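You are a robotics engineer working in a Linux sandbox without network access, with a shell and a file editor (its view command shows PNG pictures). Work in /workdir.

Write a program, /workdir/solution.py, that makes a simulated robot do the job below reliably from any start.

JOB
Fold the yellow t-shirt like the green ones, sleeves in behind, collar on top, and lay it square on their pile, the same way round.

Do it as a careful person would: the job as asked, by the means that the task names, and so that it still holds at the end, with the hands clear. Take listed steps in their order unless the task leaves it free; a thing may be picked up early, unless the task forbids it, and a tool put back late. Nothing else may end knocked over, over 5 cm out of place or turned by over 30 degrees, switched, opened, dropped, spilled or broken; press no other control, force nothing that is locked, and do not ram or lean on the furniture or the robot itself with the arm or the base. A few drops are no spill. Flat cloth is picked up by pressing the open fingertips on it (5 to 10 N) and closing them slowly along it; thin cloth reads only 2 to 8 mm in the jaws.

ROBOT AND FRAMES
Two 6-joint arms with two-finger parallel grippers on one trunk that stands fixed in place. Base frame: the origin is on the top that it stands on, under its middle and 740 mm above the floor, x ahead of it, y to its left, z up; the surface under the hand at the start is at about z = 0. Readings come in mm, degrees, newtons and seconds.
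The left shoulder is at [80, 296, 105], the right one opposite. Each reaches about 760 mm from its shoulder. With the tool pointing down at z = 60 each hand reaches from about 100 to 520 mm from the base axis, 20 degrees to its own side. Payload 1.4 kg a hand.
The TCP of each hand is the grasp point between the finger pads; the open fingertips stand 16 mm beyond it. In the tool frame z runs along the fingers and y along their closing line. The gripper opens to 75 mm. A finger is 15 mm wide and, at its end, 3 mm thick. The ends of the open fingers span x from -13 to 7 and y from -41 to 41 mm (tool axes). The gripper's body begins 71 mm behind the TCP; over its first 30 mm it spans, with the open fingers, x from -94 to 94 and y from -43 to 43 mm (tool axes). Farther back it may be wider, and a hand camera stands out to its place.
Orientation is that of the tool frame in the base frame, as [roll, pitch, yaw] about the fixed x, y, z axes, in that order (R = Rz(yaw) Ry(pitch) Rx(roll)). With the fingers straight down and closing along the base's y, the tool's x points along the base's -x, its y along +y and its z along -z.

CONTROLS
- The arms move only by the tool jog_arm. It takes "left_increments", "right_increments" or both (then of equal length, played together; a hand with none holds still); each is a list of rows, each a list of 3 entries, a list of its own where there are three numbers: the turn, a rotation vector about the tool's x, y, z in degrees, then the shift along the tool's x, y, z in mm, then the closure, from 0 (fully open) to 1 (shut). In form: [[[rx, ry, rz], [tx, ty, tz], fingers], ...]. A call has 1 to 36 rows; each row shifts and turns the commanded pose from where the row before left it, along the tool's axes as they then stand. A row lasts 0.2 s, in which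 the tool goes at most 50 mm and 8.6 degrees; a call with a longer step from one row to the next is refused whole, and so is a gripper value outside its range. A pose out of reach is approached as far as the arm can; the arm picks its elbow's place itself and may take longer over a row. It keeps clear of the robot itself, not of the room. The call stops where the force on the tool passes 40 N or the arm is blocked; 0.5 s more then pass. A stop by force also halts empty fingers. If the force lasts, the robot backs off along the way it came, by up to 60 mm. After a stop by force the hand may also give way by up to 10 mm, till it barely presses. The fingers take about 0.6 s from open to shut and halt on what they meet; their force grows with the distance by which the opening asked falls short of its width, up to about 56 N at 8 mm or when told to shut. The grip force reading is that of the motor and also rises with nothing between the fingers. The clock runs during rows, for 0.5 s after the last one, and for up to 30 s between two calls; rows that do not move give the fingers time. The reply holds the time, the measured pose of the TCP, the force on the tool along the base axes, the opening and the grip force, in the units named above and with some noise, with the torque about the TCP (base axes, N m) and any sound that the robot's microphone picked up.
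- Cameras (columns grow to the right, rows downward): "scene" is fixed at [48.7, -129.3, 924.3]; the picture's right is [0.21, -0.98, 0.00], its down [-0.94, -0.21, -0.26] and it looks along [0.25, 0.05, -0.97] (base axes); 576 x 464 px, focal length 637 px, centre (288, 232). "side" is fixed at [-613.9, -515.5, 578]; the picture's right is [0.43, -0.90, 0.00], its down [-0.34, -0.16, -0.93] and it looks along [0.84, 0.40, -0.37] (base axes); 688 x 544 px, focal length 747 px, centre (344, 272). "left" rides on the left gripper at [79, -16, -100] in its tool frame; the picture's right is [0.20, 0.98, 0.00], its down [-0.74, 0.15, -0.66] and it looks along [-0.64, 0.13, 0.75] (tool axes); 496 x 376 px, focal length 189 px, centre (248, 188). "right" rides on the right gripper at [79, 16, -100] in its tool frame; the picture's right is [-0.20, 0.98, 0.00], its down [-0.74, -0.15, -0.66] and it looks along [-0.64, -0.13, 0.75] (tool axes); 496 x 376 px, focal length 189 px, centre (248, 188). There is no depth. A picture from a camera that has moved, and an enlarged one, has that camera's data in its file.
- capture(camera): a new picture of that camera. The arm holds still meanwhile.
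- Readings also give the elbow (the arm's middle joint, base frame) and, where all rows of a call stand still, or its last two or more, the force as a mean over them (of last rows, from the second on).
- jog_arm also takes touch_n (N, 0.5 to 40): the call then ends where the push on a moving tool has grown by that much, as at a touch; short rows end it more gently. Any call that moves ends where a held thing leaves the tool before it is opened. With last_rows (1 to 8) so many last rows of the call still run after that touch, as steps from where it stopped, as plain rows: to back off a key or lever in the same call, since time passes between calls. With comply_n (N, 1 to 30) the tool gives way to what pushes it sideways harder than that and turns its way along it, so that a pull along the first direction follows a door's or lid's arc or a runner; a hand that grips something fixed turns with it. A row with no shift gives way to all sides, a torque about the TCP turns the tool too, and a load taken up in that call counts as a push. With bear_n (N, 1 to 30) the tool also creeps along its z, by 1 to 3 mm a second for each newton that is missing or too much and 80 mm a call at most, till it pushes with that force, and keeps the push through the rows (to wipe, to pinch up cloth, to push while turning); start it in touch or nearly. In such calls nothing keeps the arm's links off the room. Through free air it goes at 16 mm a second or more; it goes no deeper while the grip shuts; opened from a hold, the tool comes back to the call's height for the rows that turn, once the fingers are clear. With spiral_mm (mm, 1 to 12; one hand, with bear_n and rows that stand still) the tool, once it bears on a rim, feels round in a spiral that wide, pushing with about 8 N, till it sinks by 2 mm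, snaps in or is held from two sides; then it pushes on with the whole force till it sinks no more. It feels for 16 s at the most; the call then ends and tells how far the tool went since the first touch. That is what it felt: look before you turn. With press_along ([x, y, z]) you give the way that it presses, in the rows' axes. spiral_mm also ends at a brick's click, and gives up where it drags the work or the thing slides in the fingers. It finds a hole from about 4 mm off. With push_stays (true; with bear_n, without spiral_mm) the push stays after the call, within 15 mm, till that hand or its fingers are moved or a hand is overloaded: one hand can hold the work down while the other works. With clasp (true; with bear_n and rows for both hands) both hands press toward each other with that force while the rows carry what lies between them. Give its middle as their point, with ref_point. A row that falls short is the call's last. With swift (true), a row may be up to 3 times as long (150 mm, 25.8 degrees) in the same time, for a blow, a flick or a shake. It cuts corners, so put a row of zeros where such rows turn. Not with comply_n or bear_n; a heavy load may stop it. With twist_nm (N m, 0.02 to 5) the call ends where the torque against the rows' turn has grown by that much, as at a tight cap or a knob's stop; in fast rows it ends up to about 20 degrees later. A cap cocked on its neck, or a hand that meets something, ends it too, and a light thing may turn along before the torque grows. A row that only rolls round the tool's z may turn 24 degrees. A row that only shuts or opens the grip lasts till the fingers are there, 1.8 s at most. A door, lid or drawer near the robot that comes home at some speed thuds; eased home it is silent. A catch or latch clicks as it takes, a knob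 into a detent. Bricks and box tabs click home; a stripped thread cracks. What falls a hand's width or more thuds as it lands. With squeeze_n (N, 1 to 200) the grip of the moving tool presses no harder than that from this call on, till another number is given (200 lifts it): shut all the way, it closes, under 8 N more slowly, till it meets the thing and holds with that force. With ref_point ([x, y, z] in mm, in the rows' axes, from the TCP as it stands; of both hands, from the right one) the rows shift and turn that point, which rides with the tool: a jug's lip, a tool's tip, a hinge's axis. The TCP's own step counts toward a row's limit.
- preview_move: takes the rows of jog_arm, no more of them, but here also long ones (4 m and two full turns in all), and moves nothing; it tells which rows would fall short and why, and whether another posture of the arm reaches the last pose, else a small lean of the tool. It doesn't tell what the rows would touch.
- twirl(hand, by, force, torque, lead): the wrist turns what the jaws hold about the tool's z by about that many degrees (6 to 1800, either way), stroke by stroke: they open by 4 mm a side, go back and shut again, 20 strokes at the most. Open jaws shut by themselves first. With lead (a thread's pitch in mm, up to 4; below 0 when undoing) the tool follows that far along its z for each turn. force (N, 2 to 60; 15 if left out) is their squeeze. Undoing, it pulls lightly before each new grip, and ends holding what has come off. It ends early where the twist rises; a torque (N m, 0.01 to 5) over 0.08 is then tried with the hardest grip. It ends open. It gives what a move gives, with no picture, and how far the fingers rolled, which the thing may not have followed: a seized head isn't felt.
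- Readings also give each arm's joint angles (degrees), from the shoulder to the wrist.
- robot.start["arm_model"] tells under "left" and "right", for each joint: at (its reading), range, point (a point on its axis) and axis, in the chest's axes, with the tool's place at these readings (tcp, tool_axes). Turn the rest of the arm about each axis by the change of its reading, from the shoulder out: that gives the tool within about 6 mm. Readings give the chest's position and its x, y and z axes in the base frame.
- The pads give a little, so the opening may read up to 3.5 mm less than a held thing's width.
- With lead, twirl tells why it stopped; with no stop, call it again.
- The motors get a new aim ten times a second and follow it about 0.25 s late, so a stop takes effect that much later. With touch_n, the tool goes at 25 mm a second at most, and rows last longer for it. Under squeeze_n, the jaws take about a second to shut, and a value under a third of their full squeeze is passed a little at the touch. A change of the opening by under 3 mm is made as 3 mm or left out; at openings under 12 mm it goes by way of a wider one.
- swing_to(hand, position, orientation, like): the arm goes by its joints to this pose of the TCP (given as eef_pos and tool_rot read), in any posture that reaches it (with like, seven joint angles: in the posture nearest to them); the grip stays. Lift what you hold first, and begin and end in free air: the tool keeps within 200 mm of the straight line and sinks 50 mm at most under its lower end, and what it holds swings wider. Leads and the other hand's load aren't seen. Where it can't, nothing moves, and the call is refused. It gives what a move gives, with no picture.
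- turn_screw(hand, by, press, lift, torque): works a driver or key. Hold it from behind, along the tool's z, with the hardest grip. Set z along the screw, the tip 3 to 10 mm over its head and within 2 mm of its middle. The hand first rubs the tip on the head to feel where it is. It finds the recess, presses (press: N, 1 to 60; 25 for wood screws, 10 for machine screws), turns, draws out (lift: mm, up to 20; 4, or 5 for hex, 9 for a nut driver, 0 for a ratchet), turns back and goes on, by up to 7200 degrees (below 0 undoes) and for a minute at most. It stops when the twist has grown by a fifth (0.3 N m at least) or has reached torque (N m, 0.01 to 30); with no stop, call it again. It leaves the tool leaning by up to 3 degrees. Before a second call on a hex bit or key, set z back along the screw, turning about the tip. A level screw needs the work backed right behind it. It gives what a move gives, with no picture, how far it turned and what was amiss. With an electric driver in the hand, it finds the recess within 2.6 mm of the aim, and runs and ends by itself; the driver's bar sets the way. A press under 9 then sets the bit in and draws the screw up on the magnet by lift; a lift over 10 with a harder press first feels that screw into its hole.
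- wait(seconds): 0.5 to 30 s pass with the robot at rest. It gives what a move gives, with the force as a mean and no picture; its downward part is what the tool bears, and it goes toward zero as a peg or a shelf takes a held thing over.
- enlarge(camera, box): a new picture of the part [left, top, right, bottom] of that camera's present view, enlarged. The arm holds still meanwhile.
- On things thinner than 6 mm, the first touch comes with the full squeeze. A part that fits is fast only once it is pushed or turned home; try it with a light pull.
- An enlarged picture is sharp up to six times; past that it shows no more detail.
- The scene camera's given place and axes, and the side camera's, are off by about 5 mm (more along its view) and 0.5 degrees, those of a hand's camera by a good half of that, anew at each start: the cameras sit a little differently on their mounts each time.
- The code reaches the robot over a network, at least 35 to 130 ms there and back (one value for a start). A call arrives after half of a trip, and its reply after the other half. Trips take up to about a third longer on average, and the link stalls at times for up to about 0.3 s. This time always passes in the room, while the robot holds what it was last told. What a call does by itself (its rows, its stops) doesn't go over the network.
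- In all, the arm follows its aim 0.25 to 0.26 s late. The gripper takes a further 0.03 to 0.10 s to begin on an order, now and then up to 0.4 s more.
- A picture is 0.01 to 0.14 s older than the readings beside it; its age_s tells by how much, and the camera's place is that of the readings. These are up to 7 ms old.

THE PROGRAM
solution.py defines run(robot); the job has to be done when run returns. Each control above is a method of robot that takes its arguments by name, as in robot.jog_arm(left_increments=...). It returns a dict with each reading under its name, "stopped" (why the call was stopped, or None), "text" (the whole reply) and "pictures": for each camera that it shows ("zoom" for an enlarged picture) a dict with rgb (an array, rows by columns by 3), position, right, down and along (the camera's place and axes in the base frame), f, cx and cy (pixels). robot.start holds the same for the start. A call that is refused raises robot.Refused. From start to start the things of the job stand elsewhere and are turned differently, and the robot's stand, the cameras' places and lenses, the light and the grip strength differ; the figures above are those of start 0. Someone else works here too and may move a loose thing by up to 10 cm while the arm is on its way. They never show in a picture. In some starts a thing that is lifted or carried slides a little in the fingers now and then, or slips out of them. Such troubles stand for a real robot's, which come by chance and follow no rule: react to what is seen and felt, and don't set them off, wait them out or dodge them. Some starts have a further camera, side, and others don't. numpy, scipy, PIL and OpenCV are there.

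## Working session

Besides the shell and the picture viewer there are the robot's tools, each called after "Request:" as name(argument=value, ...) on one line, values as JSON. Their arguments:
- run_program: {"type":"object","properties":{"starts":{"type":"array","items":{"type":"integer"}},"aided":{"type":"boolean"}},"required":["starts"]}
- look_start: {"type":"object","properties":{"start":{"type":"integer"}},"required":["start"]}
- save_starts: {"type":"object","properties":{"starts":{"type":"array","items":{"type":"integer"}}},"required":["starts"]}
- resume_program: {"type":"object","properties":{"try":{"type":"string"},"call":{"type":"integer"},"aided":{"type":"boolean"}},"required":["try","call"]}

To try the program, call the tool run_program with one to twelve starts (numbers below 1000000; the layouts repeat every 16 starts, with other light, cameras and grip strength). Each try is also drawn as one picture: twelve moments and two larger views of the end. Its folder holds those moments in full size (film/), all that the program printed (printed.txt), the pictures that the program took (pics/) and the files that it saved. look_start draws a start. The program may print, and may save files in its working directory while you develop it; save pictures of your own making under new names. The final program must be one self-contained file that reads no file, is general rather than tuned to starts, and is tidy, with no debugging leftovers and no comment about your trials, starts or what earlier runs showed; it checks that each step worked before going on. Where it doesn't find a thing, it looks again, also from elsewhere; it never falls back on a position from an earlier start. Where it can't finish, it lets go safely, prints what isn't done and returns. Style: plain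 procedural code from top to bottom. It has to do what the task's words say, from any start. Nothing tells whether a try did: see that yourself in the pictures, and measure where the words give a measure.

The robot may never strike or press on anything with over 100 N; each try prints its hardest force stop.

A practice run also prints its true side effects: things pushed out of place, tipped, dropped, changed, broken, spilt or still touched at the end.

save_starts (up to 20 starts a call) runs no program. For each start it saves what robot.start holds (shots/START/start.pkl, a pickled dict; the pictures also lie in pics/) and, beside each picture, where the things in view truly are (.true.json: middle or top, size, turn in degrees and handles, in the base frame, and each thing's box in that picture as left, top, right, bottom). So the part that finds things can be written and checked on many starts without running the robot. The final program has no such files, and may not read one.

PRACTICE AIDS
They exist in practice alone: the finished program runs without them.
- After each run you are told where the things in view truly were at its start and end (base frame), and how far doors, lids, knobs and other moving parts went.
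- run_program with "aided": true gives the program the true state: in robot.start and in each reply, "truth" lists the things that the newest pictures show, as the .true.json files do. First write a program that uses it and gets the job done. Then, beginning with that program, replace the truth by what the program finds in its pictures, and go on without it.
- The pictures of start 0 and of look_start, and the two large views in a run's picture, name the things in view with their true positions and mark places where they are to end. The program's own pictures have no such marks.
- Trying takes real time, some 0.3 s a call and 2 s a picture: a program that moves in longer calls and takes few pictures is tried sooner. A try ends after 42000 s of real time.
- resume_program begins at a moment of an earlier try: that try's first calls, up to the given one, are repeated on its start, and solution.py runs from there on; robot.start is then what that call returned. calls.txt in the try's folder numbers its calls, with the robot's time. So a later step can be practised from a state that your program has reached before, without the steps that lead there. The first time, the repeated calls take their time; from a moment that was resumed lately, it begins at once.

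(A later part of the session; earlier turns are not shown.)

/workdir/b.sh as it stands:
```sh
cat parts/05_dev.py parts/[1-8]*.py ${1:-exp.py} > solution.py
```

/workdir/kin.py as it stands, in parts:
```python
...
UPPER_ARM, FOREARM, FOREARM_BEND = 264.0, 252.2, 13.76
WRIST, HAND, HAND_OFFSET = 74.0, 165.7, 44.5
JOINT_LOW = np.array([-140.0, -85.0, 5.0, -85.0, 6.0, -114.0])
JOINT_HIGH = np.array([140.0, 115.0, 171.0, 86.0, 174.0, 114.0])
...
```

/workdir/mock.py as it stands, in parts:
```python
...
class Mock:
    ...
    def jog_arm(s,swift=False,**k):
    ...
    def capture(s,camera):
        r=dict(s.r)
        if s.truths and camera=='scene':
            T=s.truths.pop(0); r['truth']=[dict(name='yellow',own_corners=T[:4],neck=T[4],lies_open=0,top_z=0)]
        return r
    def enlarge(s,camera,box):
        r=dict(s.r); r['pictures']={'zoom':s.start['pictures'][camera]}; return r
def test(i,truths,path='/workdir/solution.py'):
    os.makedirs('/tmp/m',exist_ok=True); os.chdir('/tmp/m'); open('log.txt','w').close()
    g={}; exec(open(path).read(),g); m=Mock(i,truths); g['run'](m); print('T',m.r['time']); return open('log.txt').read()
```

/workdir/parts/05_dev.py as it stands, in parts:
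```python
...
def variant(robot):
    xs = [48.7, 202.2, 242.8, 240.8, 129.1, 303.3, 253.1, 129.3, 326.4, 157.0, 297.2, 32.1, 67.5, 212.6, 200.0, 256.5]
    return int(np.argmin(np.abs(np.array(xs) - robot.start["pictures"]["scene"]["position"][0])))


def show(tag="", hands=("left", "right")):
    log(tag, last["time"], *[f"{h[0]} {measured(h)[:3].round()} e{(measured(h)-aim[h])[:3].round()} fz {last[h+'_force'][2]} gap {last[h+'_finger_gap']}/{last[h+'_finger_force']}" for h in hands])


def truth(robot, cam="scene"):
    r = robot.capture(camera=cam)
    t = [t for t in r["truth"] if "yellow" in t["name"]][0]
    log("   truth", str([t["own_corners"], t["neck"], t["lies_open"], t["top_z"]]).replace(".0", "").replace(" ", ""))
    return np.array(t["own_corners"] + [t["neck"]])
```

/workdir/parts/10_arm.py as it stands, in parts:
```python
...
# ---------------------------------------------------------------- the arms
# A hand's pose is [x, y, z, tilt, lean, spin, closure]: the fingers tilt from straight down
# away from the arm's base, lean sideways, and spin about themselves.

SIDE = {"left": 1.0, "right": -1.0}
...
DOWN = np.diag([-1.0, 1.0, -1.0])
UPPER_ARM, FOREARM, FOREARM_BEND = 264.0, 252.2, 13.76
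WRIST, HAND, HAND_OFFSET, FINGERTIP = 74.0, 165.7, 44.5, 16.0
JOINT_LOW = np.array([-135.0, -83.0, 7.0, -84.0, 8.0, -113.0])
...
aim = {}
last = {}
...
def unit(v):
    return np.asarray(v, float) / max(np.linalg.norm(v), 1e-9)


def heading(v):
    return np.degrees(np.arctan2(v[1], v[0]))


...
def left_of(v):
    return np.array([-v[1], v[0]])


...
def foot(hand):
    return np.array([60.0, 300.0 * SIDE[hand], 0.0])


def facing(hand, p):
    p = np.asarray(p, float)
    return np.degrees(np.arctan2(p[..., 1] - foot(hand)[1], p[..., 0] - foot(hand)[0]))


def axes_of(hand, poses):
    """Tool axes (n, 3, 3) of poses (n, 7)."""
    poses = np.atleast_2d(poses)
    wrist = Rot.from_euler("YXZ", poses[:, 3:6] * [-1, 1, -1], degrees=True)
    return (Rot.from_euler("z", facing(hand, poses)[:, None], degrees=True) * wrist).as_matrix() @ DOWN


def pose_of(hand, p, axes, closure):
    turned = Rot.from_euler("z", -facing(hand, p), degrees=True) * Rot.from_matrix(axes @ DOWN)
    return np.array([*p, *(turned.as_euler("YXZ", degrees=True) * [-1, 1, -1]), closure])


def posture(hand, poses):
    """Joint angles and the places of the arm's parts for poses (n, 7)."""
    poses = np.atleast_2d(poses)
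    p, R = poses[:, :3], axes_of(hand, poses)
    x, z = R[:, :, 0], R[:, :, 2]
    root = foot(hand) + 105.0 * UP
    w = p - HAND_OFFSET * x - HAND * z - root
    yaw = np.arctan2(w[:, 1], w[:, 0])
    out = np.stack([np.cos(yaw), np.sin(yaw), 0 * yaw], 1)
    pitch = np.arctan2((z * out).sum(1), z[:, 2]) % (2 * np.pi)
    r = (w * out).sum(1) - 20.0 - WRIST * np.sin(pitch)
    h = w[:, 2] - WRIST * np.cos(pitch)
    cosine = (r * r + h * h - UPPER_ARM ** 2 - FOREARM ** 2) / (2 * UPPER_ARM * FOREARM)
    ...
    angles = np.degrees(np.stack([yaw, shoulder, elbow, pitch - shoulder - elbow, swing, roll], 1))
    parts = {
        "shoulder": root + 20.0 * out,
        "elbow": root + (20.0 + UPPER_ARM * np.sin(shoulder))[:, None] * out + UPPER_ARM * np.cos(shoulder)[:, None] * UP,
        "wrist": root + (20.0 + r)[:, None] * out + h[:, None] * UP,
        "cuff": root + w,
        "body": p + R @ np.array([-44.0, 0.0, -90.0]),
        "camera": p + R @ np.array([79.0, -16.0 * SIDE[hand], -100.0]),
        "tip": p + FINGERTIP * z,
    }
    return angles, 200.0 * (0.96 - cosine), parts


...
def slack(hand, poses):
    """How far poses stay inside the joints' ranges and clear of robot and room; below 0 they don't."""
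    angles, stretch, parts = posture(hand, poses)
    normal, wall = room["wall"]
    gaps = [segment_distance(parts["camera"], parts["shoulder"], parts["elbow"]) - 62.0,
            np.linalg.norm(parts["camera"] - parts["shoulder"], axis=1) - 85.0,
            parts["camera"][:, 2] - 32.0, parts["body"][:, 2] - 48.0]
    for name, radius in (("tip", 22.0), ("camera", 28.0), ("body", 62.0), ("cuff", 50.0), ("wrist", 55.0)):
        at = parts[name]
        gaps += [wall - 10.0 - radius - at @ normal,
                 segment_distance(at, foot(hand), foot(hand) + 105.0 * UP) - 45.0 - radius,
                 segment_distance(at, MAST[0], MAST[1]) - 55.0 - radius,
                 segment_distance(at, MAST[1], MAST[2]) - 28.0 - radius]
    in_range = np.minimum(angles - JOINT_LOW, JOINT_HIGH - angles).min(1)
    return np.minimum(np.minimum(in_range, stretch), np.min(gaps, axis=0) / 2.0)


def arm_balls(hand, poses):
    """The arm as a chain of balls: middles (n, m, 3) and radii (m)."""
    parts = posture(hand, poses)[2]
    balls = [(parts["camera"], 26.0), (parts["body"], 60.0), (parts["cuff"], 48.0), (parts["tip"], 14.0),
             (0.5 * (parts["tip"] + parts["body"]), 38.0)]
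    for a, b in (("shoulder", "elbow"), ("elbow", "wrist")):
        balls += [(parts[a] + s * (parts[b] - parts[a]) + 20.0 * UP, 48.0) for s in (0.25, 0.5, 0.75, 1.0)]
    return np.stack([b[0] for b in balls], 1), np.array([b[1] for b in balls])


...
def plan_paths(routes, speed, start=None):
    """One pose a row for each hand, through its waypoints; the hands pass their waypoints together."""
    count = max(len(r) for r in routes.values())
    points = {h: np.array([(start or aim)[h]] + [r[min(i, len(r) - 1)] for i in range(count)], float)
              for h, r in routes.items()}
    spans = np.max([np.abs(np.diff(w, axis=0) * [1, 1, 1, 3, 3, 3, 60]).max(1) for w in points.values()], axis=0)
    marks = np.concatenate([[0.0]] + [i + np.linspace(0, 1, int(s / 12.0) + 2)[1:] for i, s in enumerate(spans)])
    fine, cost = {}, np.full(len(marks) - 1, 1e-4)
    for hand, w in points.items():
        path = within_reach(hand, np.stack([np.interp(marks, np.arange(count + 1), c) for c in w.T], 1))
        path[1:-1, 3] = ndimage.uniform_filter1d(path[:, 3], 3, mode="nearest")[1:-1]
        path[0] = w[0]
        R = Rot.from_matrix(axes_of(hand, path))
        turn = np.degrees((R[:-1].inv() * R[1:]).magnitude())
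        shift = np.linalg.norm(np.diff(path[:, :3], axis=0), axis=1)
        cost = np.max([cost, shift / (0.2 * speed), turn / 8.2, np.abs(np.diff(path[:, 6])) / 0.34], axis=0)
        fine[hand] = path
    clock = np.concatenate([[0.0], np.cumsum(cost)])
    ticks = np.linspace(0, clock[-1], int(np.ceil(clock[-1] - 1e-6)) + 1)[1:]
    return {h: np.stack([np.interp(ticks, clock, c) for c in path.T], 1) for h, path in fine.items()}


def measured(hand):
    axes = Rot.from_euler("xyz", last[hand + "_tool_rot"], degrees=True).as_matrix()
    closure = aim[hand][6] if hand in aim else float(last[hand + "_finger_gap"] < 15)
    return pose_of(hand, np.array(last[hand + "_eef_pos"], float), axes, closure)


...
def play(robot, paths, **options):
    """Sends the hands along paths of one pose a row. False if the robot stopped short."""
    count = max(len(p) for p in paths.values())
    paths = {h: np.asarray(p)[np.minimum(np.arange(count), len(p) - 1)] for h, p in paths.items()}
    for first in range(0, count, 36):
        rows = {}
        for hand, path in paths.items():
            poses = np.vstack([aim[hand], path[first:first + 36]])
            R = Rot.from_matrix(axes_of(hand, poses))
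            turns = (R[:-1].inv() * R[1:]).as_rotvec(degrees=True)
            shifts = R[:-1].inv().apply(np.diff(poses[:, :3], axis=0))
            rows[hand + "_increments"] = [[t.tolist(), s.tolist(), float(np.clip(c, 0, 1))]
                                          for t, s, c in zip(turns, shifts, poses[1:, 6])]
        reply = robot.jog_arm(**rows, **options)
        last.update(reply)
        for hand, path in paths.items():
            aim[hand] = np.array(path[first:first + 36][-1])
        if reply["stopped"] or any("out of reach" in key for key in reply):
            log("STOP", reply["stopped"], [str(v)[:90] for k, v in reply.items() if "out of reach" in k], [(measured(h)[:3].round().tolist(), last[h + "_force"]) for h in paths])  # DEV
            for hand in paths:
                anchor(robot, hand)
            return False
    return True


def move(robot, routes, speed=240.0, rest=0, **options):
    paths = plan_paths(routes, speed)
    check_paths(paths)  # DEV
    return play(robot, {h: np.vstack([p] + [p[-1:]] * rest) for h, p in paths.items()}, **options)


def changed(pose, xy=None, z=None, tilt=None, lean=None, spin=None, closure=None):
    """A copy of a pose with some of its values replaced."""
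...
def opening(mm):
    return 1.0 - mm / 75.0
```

```bash
cd /workdir; python3 - <<'E'
s=open('parts/10_arm.py').read()
s=s.replace("# A hand's pose is [x, y, z, tilt, lean, spin, closure]: the fingers tilt from straight down\n# away from the arm's base, lean sideways, and spin about themselves.","# A hand's pose is [x, y, z, tilt, lean, spin, closure]: the fingertips stand at x, y, z; the fingers\n# tilt from straight down away from the arm's base, lean sideways, and spin about themselves.")
s=s.replace("WRIST, HAND, HAND_OFFSET, FINGERTIP = 74.0, 165.7, 44.5, 16.0","WRIST, HAND, HAND_OFFSET = 74.0, 165.7, 44.5\nFINGERTIPS = np.array([-3.0, 0.0, 16.0])")
s=s.replace("    p, R = poses[:, :3], axes_of(hand, poses)\n","    R = axes_of(hand, poses)\n    p = poses[:, :3] - R @ FINGERTIPS\n")
s=s.replace('''        "tip": p + FINGERTIP * z,''','''        "motor": root + w - 50.0 * x0,\n        "tip": poses[:, :3],''')
s=s.replace('("cuff", 50.0), ("wrist", 55.0))','("cuff", 50.0), ("motor", 45.0), ("wrist", 55.0))')
s=s.replace('(parts["cuff"], 48.0), ','(parts["cuff"], 48.0), (parts["motor"], 42.0), ')
s=s.replace('return pose_of(hand, np.array(last[hand + "_eef_pos"], float), axes, closure)','return pose_of(hand, np.array(last[hand + "_eef_pos"], float) + axes @ FINGERTIPS, axes, closure)')
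s=s.replace("np.diff(poses[:, :3], axis=0))\n            rows","np.diff(poses[:, :3] - R.apply(FINGERTIPS), axis=0))\n            rows")
s=s.replace("shift = np.linalg.norm(np.diff(path[:, :3], axis=0), axis=1)","shift = np.linalg.norm(np.diff(path[:, :3] - R.apply(FINGERTIPS), axis=0), axis=1)")
s=s.replace("turn / 8.2","turn / (8.0 if speed <= 245 else 16.0)")
s=s.replace("        rows = {}\n","        rows, swift = {}, False\n")
s=s.replace('''            rows[hand + "_increments"]''','''            swift |= bool(np.linalg.norm(turns, axis=1).max() > 8.55 or np.linalg.norm(shifts, axis=1).max() > 49.5)\n            rows[hand + "_increments"]''')
s=s.replace("robot.jog_arm(**rows, **options)",'robot.jog_arm(**rows, **options, **({"swift": True} if swift else {}))')
s=s.replace('''def pose_of(hand, p, axes, closure):
    turned = Rot.from_euler("z", -facing(hand, p), degrees=True) * Rot.from_matrix(axes @ DOWN)
    return np.array([*p, *(turned.as_euler("YXZ", degrees=True) * [-1, 1, -1]), closure])''','''def pose_of(hand, p, axes, closure):
    """The pose with the fingertips at p and these tool axes; or one pose for each of many axes."""
    turned = Rot.from_euler("z", -facing(hand, p), degrees=True) * Rot.from_matrix(axes @ DOWN)
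    poses = np.zeros(np.shape(axes)[:-2] + (7,))
    poses[..., :3], poses[..., 3:6], poses[..., 6] = p, turned.as_euler("YXZ", degrees=True) * [-1, 1, -1], closure
    return poses''')
open('parts/10_arm.py','w').write(s)
E
cat > parts/20_hands.py <<'E'


# ---------------------------------------------------------------- handling cloth

def parked(hand):
    """A pose that leaves the table free for the scene camera."""
    return np.array([*{"left": (60.0, 480.0), "right": (130.0, -510.0)}[hand], 110.0, 0.0, 0.0, 0.0, opening(40)])


def ready(hand):
    """The pose by way of which a hand leaves its parking place and returns to it."""
    return changed(parked(hand), xy=foot(hand)[:2] + [190.0, -20.0 * SIDE[hand]], z=130.0)


def grip_choices(hand, xy, closing, leeway=0.0, z=0.0, roll=0.0):
    """Poses that pinch at a point along a heading, as (cost, pose), best first."""
    ways = np.array([(closing + half + turn, tilt, lean + (roll if half else -roll), abs(turn), abs(lean))
                     for half in (0.0, 180.0) for turn in np.arange(-leeway, leeway + 1.0, 15.0)
                     for tilt in np.arange(-60.0, 61.0, 5.0) for lean in (0.0, -10.0, 10.0, -20.0, 20.0)])
    axes = Rot.from_euler("ZYX", np.stack([ways[:, 0] - 90.0, -ways[:, 1], ways[:, 2]], 1), degrees=True).as_matrix() @ DOWN
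    poses = pose_of(hand, np.array([xy[0], xy[1], z]), axes, 0.0)
    fits = np.minimum(slack(hand, poses), slack(hand, poses + [0, 0, 30, 0, 0, 0, 0])) >= 0
    cost = np.abs(ways[:, 1]) + 2.5 * ways[:, 4] + 0.35 * ways[:, 3] + 0.04 * np.abs(poses[:, 5])
    return [(cost[i], poses[i]) for i in np.argsort(cost) if fits[i]]


def press_depth(hand, xy):
    """How far below the table the fingertips are sent so that the soft arm presses with about 7 N."""
    return 8.0 + 0.045 * max(np.linalg.norm(xy[:2] - foot(hand)[:2]) - 220.0, 0.0)


def holds(hand):
    return last[hand + "_finger_gap"] > 0.8 and aim[hand][6] > 0.99


def route_to(hand, pose, clear):
    """Waypoints through free air to a pose."""
    route = [changed(aim[hand], z=max(aim[hand][2], clear))]
    if SIDE[hand] * (aim[hand][1] - foot(hand)[1]) > 60.0 and aim[hand][0] < 200.0:
        route.append(changed(ready(hand), spin=0.4 * pose[5], closure=pose[6]))
    return route + [changed(pose, z=max(pose[2], clear)), pose]


def pinch(robot, grips, gap=36.0, sweep=None, clear=75.0, press=True):
    """Presses the open fingertips on the cloth and closes them. grips: hand -> pose.

    With sweep (hand -> direction) the hand moves as it closes, so that the finger on that side stands still."""
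    starts = {h: changed(g, xy=g[:2] - (0.5 * gap * sweep[h] if sweep else 0.0), closure=opening(gap)) for h, g in grips.items()}
    routes = {h: route_to(h, changed(s, z=s[2] + 22.0), s[2] + clear) for h, s in starts.items()}
    longest = max(len(r) for r in routes.values())
    move(robot, {h: r[:1] * (longest - len(r)) + r for h, r in routes.items()}, speed=300.0)
    paths = {}
    for hand, start in starts.items():
        pressed = changed(start, z=start[2] - (press_depth(hand, start) if press else 0.0))
        shut = changed(pressed, xy=grips[hand][:2], z=pressed[2] - 2.0, closure=1.0)
        paths[hand] = np.vstack([np.linspace(aim[hand], pressed, 4)[1:], np.linspace(pressed, shut, 6)[1:]])
    play(robot, paths)
    show("pinch", grips)  # DEV
    return all(holds(hand) for hand in grips)


def held_at(hand, xy, z):
    """The pose of a hand that holds cloth at a point, as upright as it can."""
    return changed(aim[hand], xy, z, tilt=min(aim[hand][3], 20.0), lean=0.0)


def let_go(robot, hands, away=None, gap=24.0, park=True):
    """Opens the hands, draws them off the cloth and parks them."""
    play(robot, {h: np.array([changed(aim[h], z=aim[h][2] + k, closure=opening(gap)) for k in (0.6, 1.2, 1.8)]) for h in hands})
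    routes = {}
    for hand in hands:
        off = aim[hand][:2] + (away[hand] if away else 0.0)
        routes[hand] = [changed(aim[hand], off, aim[hand][2] + 25.0), changed(aim[hand], off, aim[hand][2] + 80.0)]
        if park:
            routes[hand] += [ready(hand), parked(hand)]
    move(robot, routes, speed=300.0)


def arc(hand, start, end_xy, end_z, roll, rise=0.42):
    """Waypoints that carry a held edge over to end_xy, the hand rolling over with it."""
    step = end_xy - start[:2]
    hinge = np.array([*left_of(unit(step)), 0.0])
    axes = axes_of(hand, start)[0]
    route = []
    for s in np.linspace(0.0, 1.0, 7)[1:]:
        along = 0.5 - 0.5 * np.cos(np.pi * s)
        p = np.array([*(start[:2] + along * step), end_z * s + rise * np.linalg.norm(step) * np.sin(np.pi * s)])
        route.append(pose_of(hand, p, Rot.from_rotvec(hinge * roll * s, degrees=True).as_matrix() @ axes, 1.0))
    return route
E
cat > exp.py <<'E'
N=np.array([.70,.714]); TT=np.array([.714,-.70])
def tn(t,n): return t*TT+n*N
def zoom(robot,xy,half=300):
    p=robot.start['pictures']['scene']; d=np.array([*xy,0])-p['position']; z=d@p['along']
    u=np.array([p['cx']+p['f']*d@p['right']/z,p['cy']+p['f']*d@p['down']/z]); r=half*p['f']/z
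    robot.enlarge(camera='scene',box=[int(max(0,u[0]-r)),int(max(0,u[1]-r)),int(min(576,u[0]+r)),int(min(464,u[1]+r))])
def G(hand,xy,closing,leeway=0,**k):
    return grip_choices(hand,np.array(xy[:2],float),closing,leeway,**k)[0][1]
def run(robot):
    last.update(robot.start)
    for h in SIDE: aim[h]=measured(h)
    v=variant(robot)
    move(robot,{'left':[ready('left'),parked('left')],'right':[changed(aim['right'],(250,-250),130)]},speed=300)
    pinch(robot,{'right':G('right',(168,-183),130,45,z=19)},gap=45,press=False)
    H=lambda h,xy,z:held_at(h,xy,z)
    move(robot,{'right':[H('right',(185,-170),120),H('right',(290,-40,),420),H('right',(300,60),510),H('right',(320,190),490),H('right',(250,-275),25)]},speed=260); show('drag',['right'])
    T=truth(robot); zoom(robot,(300,120),150)
    d=unit(T[3,:2]-aim['right'][:2])
    if np.linalg.norm(T[3,:2]-aim['right'][:2])<350: return
    if not pinch(robot,{'left':G('left',T[3,:2]-d*22,heading(d),90)}): return
    tc=205; w=205; far,near,top=460,110,340
    move(robot,{'left':[H('left',tn(tc-w,300),300),H('left',tn(tc-w,far-30),top+40),H('left',tn(tc-w,far),top+20),H('left',tn(tc-w,far),top+20)],'right':[H('right',tn(tc+w,250),300),H('right',tn(tc+w,far-30),top+40),H('right',tn(tc+w,far),top+20)]},speed=240,rest=2); show('wide')
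    move(robot,{h:[H(h,tn(tc-s*w,far-25),top),H(h,tn(tc-s*w+10,near),20)] for h,s in SIDE.items()},speed=260); show('laid')
    let_go(robot,SIDE)
    T=truth(robot); zoom(robot,tn(tc,270))
    a,b=sorted(T[:2,:2],key=lambda p:p@TT); e=unit(b-a); f=left_of(e)
    if np.linalg.norm(a-b)<250: return
    ins=22
    if not pinch(robot,{'left':G('left',a+e*ins-f*ins,heading(f),90),'right':G('right',b-e*ins-f*ins,heading(f),90)}): return
    w=[132,138][v%2]
    move(robot,{h:[H(h,aim[h][:2]-N*20,80),H(h,tn(tc-s*w,250),400),H(h,tn(tc-s*w,90),480)] for h,s in SIDE.items()},speed=260,rest=2); show('hem')
    robot.capture(camera='side')
    move(robot,{h:[H(h,tn(tc-s*w,[70,30][v//2%2]),450),H(h,tn(tc-s*w,455),12)] for h,s in SIDE.items()},speed=260); show('laid')
    let_go(robot,SIDE)
    T=truth(robot); zoom(robot,tn(tc,270))
E
sh b.sh; cat > t.py <<'E'
from mock import *
T1=[[0,0,0]]*3+[[320,190,0],[0,0,0]]; T2=[[300,270,0],[535,50,0]]+[[0,0,0]]*3
for i in [0,10]: print(test(i,[T1,T2,T2,T2]))
E
python3 t.py | grep -E "^T|REACH|ARMS"
```

```text
T 45.2
T 45.6
```

```bash
cd /workdir && ls && cat b.sh && cat parts/05_dev.py && cat parts/10_arm.py
```

```text
b.sh
bv.py
exp.py
kin.py
mock.py
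motion.py
parts
pics
pv.py
runs
shots
solution.py
start0
t.py
util.py
v
cat parts/05_dev.py parts/[1-8]*.py ${1:-exp.py} > solution.py
import time, os, pickle
def log(*a):
    with open("log.txt", "a") as f:
        print(*a, file=f)


def check_paths(paths):
    for h, p in paths.items():
        s = slack(h, p)
        if s.min() < -2.5: log("REACH", h, s.min().round(1), p[s.argmin()].round())
    both = [paths.get(h, aim[h][None]) for h in SIDE]
    n = max(len(b) for b in both)
    g = arms_apart(*[b[np.minimum(np.arange(n), len(b) - 1)] for b in both])
    if g.min() < 0: log("ARMS", g.min().round())


def variant(robot):
    xs = [48.7, 202.2, 242.8, 240.8, 129.1, 303.3, 253.1, 129.3, 326.4, 157.0, 297.2, 32.1, 67.5, 212.6, 200.0, 256.5]
    return int(np.argmin(np.abs(np.array(xs) - robot.start["pictures"]["scene"]["position"][0])))


def show(tag="", hands=("left", "right")):
    log(tag, last["time"], *[f"{h[0]} {measured(h)[:3].round()} e{(measured(h)-aim[h])[:3].round()} fz {last[h+'_force'][2]} gap {last[h+'_finger_gap']}/{last[h+'_finger_force']}" for h in hands])


def truth(robot, cam="scene"):
    r = robot.capture(camera=cam)
    t = [t for t in r["truth"] if "yellow" in t["name"]][0]
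    log("   truth", str([t["own_corners"], t["neck"], t["lies_open"], t["top_z"]]).replace(".0", "").replace(" ", ""))
    return np.array(t["own_corners"] + [t["neck"]])
import cv2
import numpy as np
from scipy import ndimage, optimize
from scipy.spatial.transform import Rotation as Rot

# ---------------------------------------------------------------- the arms
# A hand's pose is [x, y, z, tilt, lean, spin, closure]: the fingertips stand at x, y, z; the fingers
# tilt from straight down away from the arm's base, lean sideways, and spin about themselves.

SIDE = {"left": 1.0, "right": -1.0}
OTHER = {"left": "right", "right": "left"}
DOWN = np.diag([-1.0, 1.0, -1.0])
UPPER_ARM, FOREARM, FOREARM_BEND = 264.0, 252.2, 13.76
WRIST, HAND, HAND_OFFSET = 74.0, 165.7, 44.5
FINGERTIPS = np.array([-3.0, 0.0, 16.0])
JOINT_LOW = np.array([-135.0, -83.0, 7.0, -84.0, 8.0, -113.0])
JOINT_HIGH = np.array([135.0, 113.0, 169.0, 84.0, 172.0, 113.0])
MAST = np.array([[0.0, 0.0, 0.0], [0.0, 0.0, 70.0], [-200.0, 0.0, 750.0]])
UP = np.array([0.0, 0.0, 1.0])

room = {"wall": (np.array([0.70, 0.714, 0.0]), 541.0)}
aim = {}
last = {}


class Unfinished(Exception):
    """The job cannot go on; the message tells why."""


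def unit(v):
    return np.asarray(v, float) / max(np.linalg.norm(v), 1e-9)


def heading(v):
    return np.degrees(np.arctan2(v[1], v[0]))


def toward(degrees):
    return np.array([np.cos(np.radians(degrees)), np.sin(np.radians(degrees))])


def left_of(v):
    return np.array([-v[1], v[0]])


def wrap(degrees):
    return (degrees + 180.0) % 360.0 - 180.0


def foot(hand):
    return np.array([60.0, 300.0 * SIDE[hand], 0.0])


def facing(hand, p):
    p = np.asarray(p, float)
    return np.degrees(np.arctan2(p[..., 1] - foot(hand)[1], p[..., 0] - foot(hand)[0]))


def axes_of(hand, poses):
    """Tool axes (n, 3, 3) of poses (n, 7)."""
    poses = np.atleast_2d(poses)
    wrist = Rot.from_euler("YXZ", poses[:, 3:6] * [-1, 1, -1], degrees=True)
    return (Rot.from_euler("z", facing(hand, poses)[:, None], degrees=True) * wrist).as_matrix() @ DOWN


def pose_of(hand, p, axes, closure):
    """The pose with the fingertips at p and these tool axes; or one pose for each of many axes."""
    turned = Rot.from_euler("z", -facing(hand, p), degrees=True) * Rot.from_matrix(axes @ DOWN)
    poses = np.zeros(np.shape(axes)[:-2] + (7,))
    poses[..., :3], poses[..., 3:6], poses[..., 6] = p, turned.as_euler("YXZ", degrees=True) * [-1, 1, -1], closure
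    return poses


def posture(hand, poses):
    """Joint angles and the places of the arm's parts for poses (n, 7)."""
    poses = np.atleast_2d(poses)
    R = axes_of(hand, poses)
    p = poses[:, :3] - R @ FINGERTIPS
    x, z = R[:, :, 0], R[:, :, 2]
    root = foot(hand) + 105.0 * UP
    w = p - HAND_OFFSET * x - HAND * z - root
    yaw = np.arctan2(w[:, 1], w[:, 0])
    out = np.stack([np.cos(yaw), np.sin(yaw), 0 * yaw], 1)
    pitch = np.arctan2((z * out).sum(1), z[:, 2]) % (2 * np.pi)
    r = (w * out).sum(1) - 20.0 - WRIST * np.sin(pitch)
    h = w[:, 2] - WRIST * np.cos(pitch)
    cosine = (r * r + h * h - UPPER_ARM ** 2 - FOREARM ** 2) / (2 * UPPER_ARM * FOREARM)
    bend = np.arccos(np.clip(cosine, -1, 1))
    shoulder = np.arctan2(r, h) - np.arctan2(FOREARM * np.sin(bend), UPPER_ARM + FOREARM * np.cos(bend))
    elbow = bend + np.radians(FOREARM_BEND)
    x0 = np.cos(pitch)[:, None] * out - np.sin(pitch)[:, None] * UP
    roll = np.arctan2((x * np.cross(z, x0)).sum(1), (x * x0).sum(1))
    swing = np.arccos(np.clip((z * np.cross(UP, out)).sum(1), -1, 1))
    angles = np.degrees(np.stack([yaw, shoulder, elbow, pitch - shoulder - elbow, swing, roll], 1))
    parts = {
        "shoulder": root + 20.0 * out,
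        "elbow": root + (20.0 + UPPER_ARM * np.sin(shoulder))[:, None] * out + UPPER_ARM * np.cos(shoulder)[:, None] * UP,
        "wrist": root + (20.0 + r)[:, None] * out + h[:, None] * UP,
        "cuff": root + w,
        "body": p + R @ np.array([-44.0, 0.0, -90.0]),
        "camera": p + R @ np.array([79.0, -16.0 * SIDE[hand], -100.0]),
        "motor": root + w - 50.0 * x0,
        "tip": poses[:, :3],
    }
    return angles, 200.0 * (0.96 - cosine), parts


def segment_distance(p, a, b):
    d = b - a
    s = np.clip(((p - a) * d).sum(-1) / (d * d).sum(-1), 0, 1)
    return np.linalg.norm(p - a - s[..., None] * d, axis=-1)


def slack(hand, poses):
    """How far poses stay inside the joints' ranges and clear of robot and room; below 0 they don't."""
    angles, stretch, parts = posture(hand, poses)
    normal, wall = room["wall"]
    gaps = [segment_distance(parts["camera"], parts["shoulder"], parts["elbow"]) - 62.0,
            np.linalg.norm(parts["camera"] - parts["shoulder"], axis=1) - 85.0,
            parts["camera"][:, 2] - 32.0, parts["body"][:, 2] - 48.0]
    for name, radius in (("tip", 22.0), ("camera", 28.0), ("body", 62.0), ("cuff", 50.0), ("motor", 45.0), ("wrist", 55.0)):
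        at = parts[name]
        gaps += [wall - 10.0 - radius - at @ normal,
                 segment_distance(at, foot(hand), foot(hand) + 105.0 * UP) - 45.0 - radius,
                 segment_distance(at, MAST[0], MAST[1]) - 55.0 - radius,
                 segment_distance(at, MAST[1], MAST[2]) - 28.0 - radius]
    in_range = np.minimum(angles - JOINT_LOW, JOINT_HIGH - angles).min(1)
    return np.minimum(np.minimum(in_range, stretch), np.min(gaps, axis=0) / 2.0)


def arm_balls(hand, poses):
    """The arm as a chain of balls: middles (n, m, 3) and radii (m)."""
    parts = posture(hand, poses)[2]
    balls = [(parts["camera"], 26.0), (parts["body"], 60.0), (parts["cuff"], 48.0), (parts["motor"], 42.0), (parts["tip"], 14.0),
             (0.5 * (parts["tip"] + parts["body"]), 38.0)]
    for a, b in (("shoulder", "elbow"), ("elbow", "wrist")):
        balls += [(parts[a] + s * (parts[b] - parts[a]) + 20.0 * UP, 48.0) for s in (0.25, 0.5, 0.75, 1.0)]
    return np.stack([b[0] for b in balls], 1), np.array([b[1] for b in balls])


def arms_apart(left, right):
    """The gap between the two arms for paired poses."""
    a, ra = arm_balls("left", left)
    b, rb = arm_balls("right", right)
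    return (np.linalg.norm(a[:, :, None] - b[:, None], axis=3) - ra[:, None] - rb).min((1, 2))


def within_reach(hand, poses):
    """The poses, each with its tilt changed as little as the arm needs."""
    poses = np.array(np.atleast_2d(poses), float)
    changes = np.array(sorted(np.arange(-60.0, 121.0, 3.0), key=abs))
    tried = np.repeat(poses[:, None], len(changes), 1)
    tried[:, :, 3] += changes
    room_left = slack(hand, tried.reshape(-1, 7)).reshape(len(poses), -1)
    return tried[np.arange(len(poses)), np.argmax(np.minimum(room_left, 0.0), axis=1)]


def plan_paths(routes, speed, start=None):
    """One pose a row for each hand, through its waypoints; the hands pass their waypoints together."""
    count = max(len(r) for r in routes.values())
    points = {h: np.array([(start or aim)[h]] + [r[min(i, len(r) - 1)] for i in range(count)], float)
              for h, r in routes.items()}
    spans = np.max([np.abs(np.diff(w, axis=0) * [1, 1, 1, 3, 3, 3, 60]).max(1) for w in points.values()], axis=0)
    marks = np.concatenate([[0.0]] + [i + np.linspace(0, 1, int(s / 12.0) + 2)[1:] for i, s in enumerate(spans)])
    fine, cost = {}, np.full(len(marks) - 1, 1e-4)
    for hand, w in points.items():
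        path = within_reach(hand, np.stack([np.interp(marks, np.arange(count + 1), c) for c in w.T], 1))
        path[1:-1, 3] = ndimage.uniform_filter1d(path[:, 3], 3, mode="nearest")[1:-1]
        path[0] = w[0]
        R = Rot.from_matrix(axes_of(hand, path))
        turn = np.degrees((R[:-1].inv() * R[1:]).magnitude())
        shift = np.linalg.norm(np.diff(path[:, :3] - R.apply(FINGERTIPS), axis=0), axis=1)
        cost = np.max([cost, shift / (0.2 * speed), turn / (8.0 if speed <= 245 else 16.0), np.abs(np.diff(path[:, 6])) / 0.34], axis=0)
        fine[hand] = path
    clock = np.concatenate([[0.0], np.cumsum(cost)])
    ticks = np.linspace(0, clock[-1], int(np.ceil(clock[-1] - 1e-6)) + 1)[1:]
    return {h: np.stack([np.interp(ticks, clock, c) for c in path.T], 1) for h, path in fine.items()}


def measured(hand):
    axes = Rot.from_euler("xyz", last[hand + "_tool_rot"], degrees=True).as_matrix()
    closure = aim[hand][6] if hand in aim else float(last[hand + "_finger_gap"] < 15)
    return pose_of(hand, np.array(last[hand + "_eef_pos"], float) + axes @ FINGERTIPS, axes, closure)


def anchor(robot, hand):
    """Makes the commanded pose known again: the hand is sent to where it stands."""
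    aim[hand] = measured(hand)
    try:
        last.update(robot.swing_to(hand=hand, position=last[hand + "_eef_pos"], orientation=last[hand + "_tool_rot"]))
    except robot.Refused as e:
        log("ANCHOR", e)  # DEV
        pass


def play(robot, paths, **options):
    """Sends the hands along paths of one pose a row. False if the robot stopped short."""
    count = max(len(p) for p in paths.values())
    paths = {h: np.asarray(p)[np.minimum(np.arange(count), len(p) - 1)] for h, p in paths.items()}
    for first in range(0, count, 36):
        rows, swift = {}, False
        for hand, path in paths.items():
            poses = np.vstack([aim[hand], path[first:first + 36]])
            R = Rot.from_matrix(axes_of(hand, poses))
            turns = (R[:-1].inv() * R[1:]).as_rotvec(degrees=True)
            shifts = R[:-1].inv().apply(np.diff(poses[:, :3] - R.apply(FINGERTIPS), axis=0))
            swift |= bool(np.linalg.norm(turns, axis=1).max() > 8.55 or np.linalg.norm(shifts, axis=1).max() > 49.5)
            rows[hand + "_increments"] = [[t.tolist(), s.tolist(), float(np.clip(c, 0, 1))]
                                          for t, s, c in zip(turns, shifts, poses[1:, 6])]
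        reply = robot.jog_arm(**rows, **options, **({"swift": True} if swift else {}))
        last.update(reply)
        for hand, path in paths.items():
            aim[hand] = np.array(path[first:first + 36][-1])
        if reply["stopped"] or any("out of reach" in key for key in reply):
            log("STOP", reply["stopped"], [str(v)[:90] for k, v in reply.items() if "out of reach" in k], [(measured(h)[:3].round().tolist(), last[h + "_force"]) for h in paths])  # DEV
            for hand in paths:
                anchor(robot, hand)
            return False
    return True


def move(robot, routes, speed=240.0, rest=0, **options):
    paths = plan_paths(routes, speed)
    check_paths(paths)  # DEV
    return play(robot, {h: np.vstack([p] + [p[-1:]] * rest) for h, p in paths.items()}, **options)


def changed(pose, xy=None, z=None, tilt=None, lean=None, spin=None, closure=None):
    """A copy of a pose with some of its values replaced."""
    pose = np.array(pose, float)
    for where, value in ((slice(0, 2), xy), (2, z), (3, tilt), (4, lean), (5, spin), (6, closure)):
        if value is not None:
            pose[where] = value
    return pose


def opening(mm):
    return 1.0 - mm / 75.0
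```

```bash
cd /workdir && cat parts/20_hands.py && cat exp.py && cat mock.py t.py
```

```text
# ---------------------------------------------------------------- handling cloth

def parked(hand):
    """A pose that leaves the table free for the scene camera."""
    return np.array([*{"left": (60.0, 480.0), "right": (130.0, -510.0)}[hand], 110.0, 0.0, 0.0, 0.0, opening(40)])


def ready(hand):
    """The pose by way of which a hand leaves its parking place and returns to it."""
    return changed(parked(hand), xy=foot(hand)[:2] + [190.0, -20.0 * SIDE[hand]], z=130.0)


def grip_choices(hand, xy, closing, leeway=0.0, z=0.0, roll=0.0):
    """Poses that pinch at a point along a heading, as (cost, pose), best first."""
    ways = np.array([(closing + half + turn, tilt, lean + (roll if half else -roll), abs(turn), abs(lean))
                     for half in (0.0, 180.0) for turn in np.arange(-leeway, leeway + 1.0, 15.0)
                     for tilt in np.arange(-60.0, 61.0, 5.0) for lean in (0.0, -10.0, 10.0, -20.0, 20.0)])
    axes = Rot.from_euler("ZYX", np.stack([ways[:, 0] - 90.0, -ways[:, 1], ways[:, 2]], 1), degrees=True).as_matrix() @ DOWN
    poses = pose_of(hand, np.array([xy[0], xy[1], z]), axes, 0.0)
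    fits = np.minimum(slack(hand, poses), slack(hand, poses + [0, 0, 30, 0, 0, 0, 0])) >= 0
    cost = np.abs(ways[:, 1]) + 2.5 * ways[:, 4] + 0.35 * ways[:, 3] + 0.04 * np.abs(poses[:, 5])
    return [(cost[i], poses[i]) for i in np.argsort(cost) if fits[i]]


def press_depth(hand, xy):
    """How far below the table the fingertips are sent so that the soft arm presses with about 7 N."""
    return 8.0 + 0.045 * max(np.linalg.norm(xy[:2] - foot(hand)[:2]) - 220.0, 0.0)


def holds(hand):
    return last[hand + "_finger_gap"] > 0.8 and aim[hand][6] > 0.99


def route_to(hand, pose, clear):
    """Waypoints through free air to a pose."""
    route = [changed(aim[hand], z=max(aim[hand][2], clear))]
    if SIDE[hand] * (aim[hand][1] - foot(hand)[1]) > 60.0 and aim[hand][0] < 200.0:
        route.append(changed(ready(hand), spin=0.4 * pose[5], closure=pose[6]))
    return route + [changed(pose, z=max(pose[2], clear)), pose]


def pinch(robot, grips, gap=36.0, sweep=None, clear=75.0, press=True):
    """Presses the open fingertips on the cloth and closes them. grips: hand -> pose.

    With sweep (hand -> direction) the hand moves as it closes, so that the finger on that side stands still."""
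    starts = {h: changed(g, xy=g[:2] - (0.5 * gap * sweep[h] if sweep else 0.0), closure=opening(gap)) for h, g in grips.items()}
    routes = {h: route_to(h, changed(s, z=s[2] + 22.0), s[2] + clear) for h, s in starts.items()}
    longest = max(len(r) for r in routes.values())
    move(robot, {h: r[:1] * (longest - len(r)) + r for h, r in routes.items()}, speed=300.0)
    paths = {}
    for hand, start in starts.items():
        pressed = changed(start, z=start[2] - (press_depth(hand, start) if press else 0.0))
        shut = changed(pressed, xy=grips[hand][:2], z=pressed[2] - 2.0, closure=1.0)
        paths[hand] = np.vstack([np.linspace(aim[hand], pressed, 4)[1:], np.linspace(pressed, shut, 6)[1:]])
    play(robot, paths)
    show("pinch", grips)  # DEV
    return all(holds(hand) for hand in grips)


def held_at(hand, xy, z):
    """The pose of a hand that holds cloth at a point, as upright as it can."""
    return changed(aim[hand], xy, z, tilt=min(aim[hand][3], 20.0), lean=0.0)


def let_go(robot, hands, away=None, gap=24.0, park=True):
    """Opens the hands, draws them off the cloth and parks them."""
    play(robot, {h: np.array([changed(aim[h], z=aim[h][2] + k, closure=opening(gap)) for k in (0.6, 1.2, 1.8)]) for h in hands})
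    routes = {}
    for hand in hands:
        off = aim[hand][:2] + (away[hand] if away else 0.0)
        routes[hand] = [changed(aim[hand], off, aim[hand][2] + 25.0), changed(aim[hand], off, aim[hand][2] + 80.0)]
        if park:
            routes[hand] += [ready(hand), parked(hand)]
    move(robot, routes, speed=300.0)


def arc(hand, start, end_xy, end_z, roll, rise=0.42):
    """Waypoints that carry a held edge over to end_xy, the hand rolling over with it."""
    step = end_xy - start[:2]
    hinge = np.array([*left_of(unit(step)), 0.0])
    axes = axes_of(hand, start)[0]
    route = []
    for s in np.linspace(0.0, 1.0, 7)[1:]:
        along = 0.5 - 0.5 * np.cos(np.pi * s)
        p = np.array([*(start[:2] + along * step), end_z * s + rise * np.linalg.norm(step) * np.sin(np.pi * s)])
        route.append(pose_of(hand, p, Rot.from_rotvec(hinge * roll * s, degrees=True).as_matrix() @ axes, 1.0))
    return route
N=np.array([.70,.714]); TT=np.array([.714,-.70])
def tn(t,n): return t*TT+n*N
def zoom(robot,xy,half=300):
    p=robot.start['pictures']['scene']; d=np.array([*xy,0])-p['position']; z=d@p['along']
    u=np.array([p['cx']+p['f']*d@p['right']/z,p['cy']+p['f']*d@p['down']/z]); r=half*p['f']/z
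    robot.enlarge(camera='scene',box=[int(max(0,u[0]-r)),int(max(0,u[1]-r)),int(min(576,u[0]+r)),int(min(464,u[1]+r))])
def G(hand,xy,closing,leeway=0,**k):
    return grip_choices(hand,np.array(xy[:2],float),closing,leeway,**k)[0][1]
def run(robot):
    last.update(robot.start)
    for h in SIDE: aim[h]=measured(h)
    v=variant(robot)
    move(robot,{'left':[ready('left'),parked('left')],'right':[changed(aim['right'],(250,-250),130)]},speed=300)
    pinch(robot,{'right':G('right',(168,-183),130,45,z=19)},gap=45,press=False)
    H=lambda h,xy,z:held_at(h,xy,z)
    move(robot,{'right':[H('right',(185,-170),120),H('right',(290,-40,),420),H('right',(300,60),510),H('right',(320,190),490),H('right',(250,-275),25)]},speed=260); show('drag',['right'])
    T=truth(robot); zoom(robot,(300,120),150)
    d=unit(T[3,:2]-aim['right'][:2])
    if np.linalg.norm(T[3,:2]-aim['right'][:2])<350: return
    if not pinch(robot,{'left':G('left',T[3,:2]-d*22,heading(d),90)}): return
    tc=205; w=205; far,near,top=460,110,340
    move(robot,{'left':[H('left',tn(tc-w,300),300),H('left',tn(tc-w,far-30),top+40),H('left',tn(tc-w,far),top+20),H('left',tn(tc-w,far),top+20)],'right':[H('right',tn(tc+w,250),300),H('right',tn(tc+w,far-30),top+40),H('right',tn(tc+w,far),top+20)]},speed=240,rest=2); show('wide')
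    move(robot,{h:[H(h,tn(tc-s*w,far-25),top),H(h,tn(tc-s*w+10,near),20)] for h,s in SIDE.items()},speed=260); show('laid')
    let_go(robot,SIDE)
    T=truth(robot); zoom(robot,tn(tc,270))
    a,b=sorted(T[:2,:2],key=lambda p:p@TT); e=unit(b-a); f=left_of(e)
    if np.linalg.norm(a-b)<250: return
    ins=22
    if not pinch(robot,{'left':G('left',a+e*ins-f*ins,heading(f),90),'right':G('right',b-e*ins-f*ins,heading(f),90)}): return
    w=[132,138][v%2]
    move(robot,{h:[H(h,aim[h][:2]-N*20,80),H(h,tn(tc-s*w,250),400),H(h,tn(tc-s*w,90),480)] for h,s in SIDE.items()},speed=260,rest=2); show('hem')
    robot.capture(camera='side')
    move(robot,{h:[H(h,tn(tc-s*w,[70,30][v//2%2]),450),H(h,tn(tc-s*w,455),12)] for h,s in SIDE.items()},speed=260); show('laid')
    let_go(robot,SIDE)
    T=truth(robot); zoom(robot,tn(tc,270))
import pickle, sys, os, numpy as np
from scipy.spatial.transform import Rotation as Rot
class Mock:
    class Refused(Exception): pass
    def __init__(s,i,truths=()):
        s.start=pickle.load(open(f'/workdir/shots/{i}/start.pkl','rb')); s.r=dict(s.start); s.truths=list(truths)
        s.P={h:[np.array(s.r[h+'_eef_pos']),Rot.from_euler('xyz',s.r[h+'_tool_rot'],degrees=True)] for h in ('left','right')}
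    def jog_arm(s,swift=False,**k):
        n=0
        for h in s.P:
            for t,sh,c in k.get(h+'_increments',[]):
                assert np.linalg.norm(t)<=(25.8 if swift else 8.6) and np.linalg.norm(sh)<=(150 if swift else 50),(t,sh)
                s.P[h][0]=s.P[h][0]+s.P[h][1].apply(sh); s.P[h][1]=s.P[h][1]*Rot.from_rotvec(t,degrees=True)
                s.r[h+'_finger_gap']=max(2,75*(1-c))
            n=max(n,len(k.get(h+'_increments',[])))
            s.r[h+'_eef_pos']=list(s.P[h][0]); s.r[h+'_tool_rot']=list(s.P[h][1].as_euler('xyz',degrees=True))
        assert 0<n<=36
        s.r['time']=round(s.r['time']+0.2*n+0.6,1); return dict(s.r)
    def swing_to(s,hand,position,orientation):
        s.P[hand]=[np.array(position),Rot.from_euler('xyz',orientation,degrees=True)]; s.r[hand+'_eef_pos']=list(position); s.r[hand+'_tool_rot']=list(orientation); return dict(s.r)
    def capture(s,camera):
        r=dict(s.r)
        if s.truths and camera=='scene':
            T=s.truths.pop(0); r['truth']=[dict(name='yellow',own_corners=T[:4],neck=T[4],lies_open=0,top_z=0)]
        return r
    def enlarge(s,camera,box):
        r=dict(s.r); r['pictures']={'zoom':s.start['pictures'][camera]}; return r
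def test(i,truths,path='/workdir/solution.py'):
    os.makedirs('/tmp/m',exist_ok=True); os.chdir('/tmp/m'); open('log.txt','w').close()
    g={}; exec(open(path).read(),g); m=Mock(i,truths); g['run'](m); print('T',m.r['time']); return open('log.txt').read()
from mock import *
T1=[[0,0,0]]*3+[[320,190,0],[0,0,0]]; T2=[[300,270,0],[535,50,0]]+[[0,0,0]]*3
for i in [0,10]: print(test(i,[T1,T2,T2,T2]))
```

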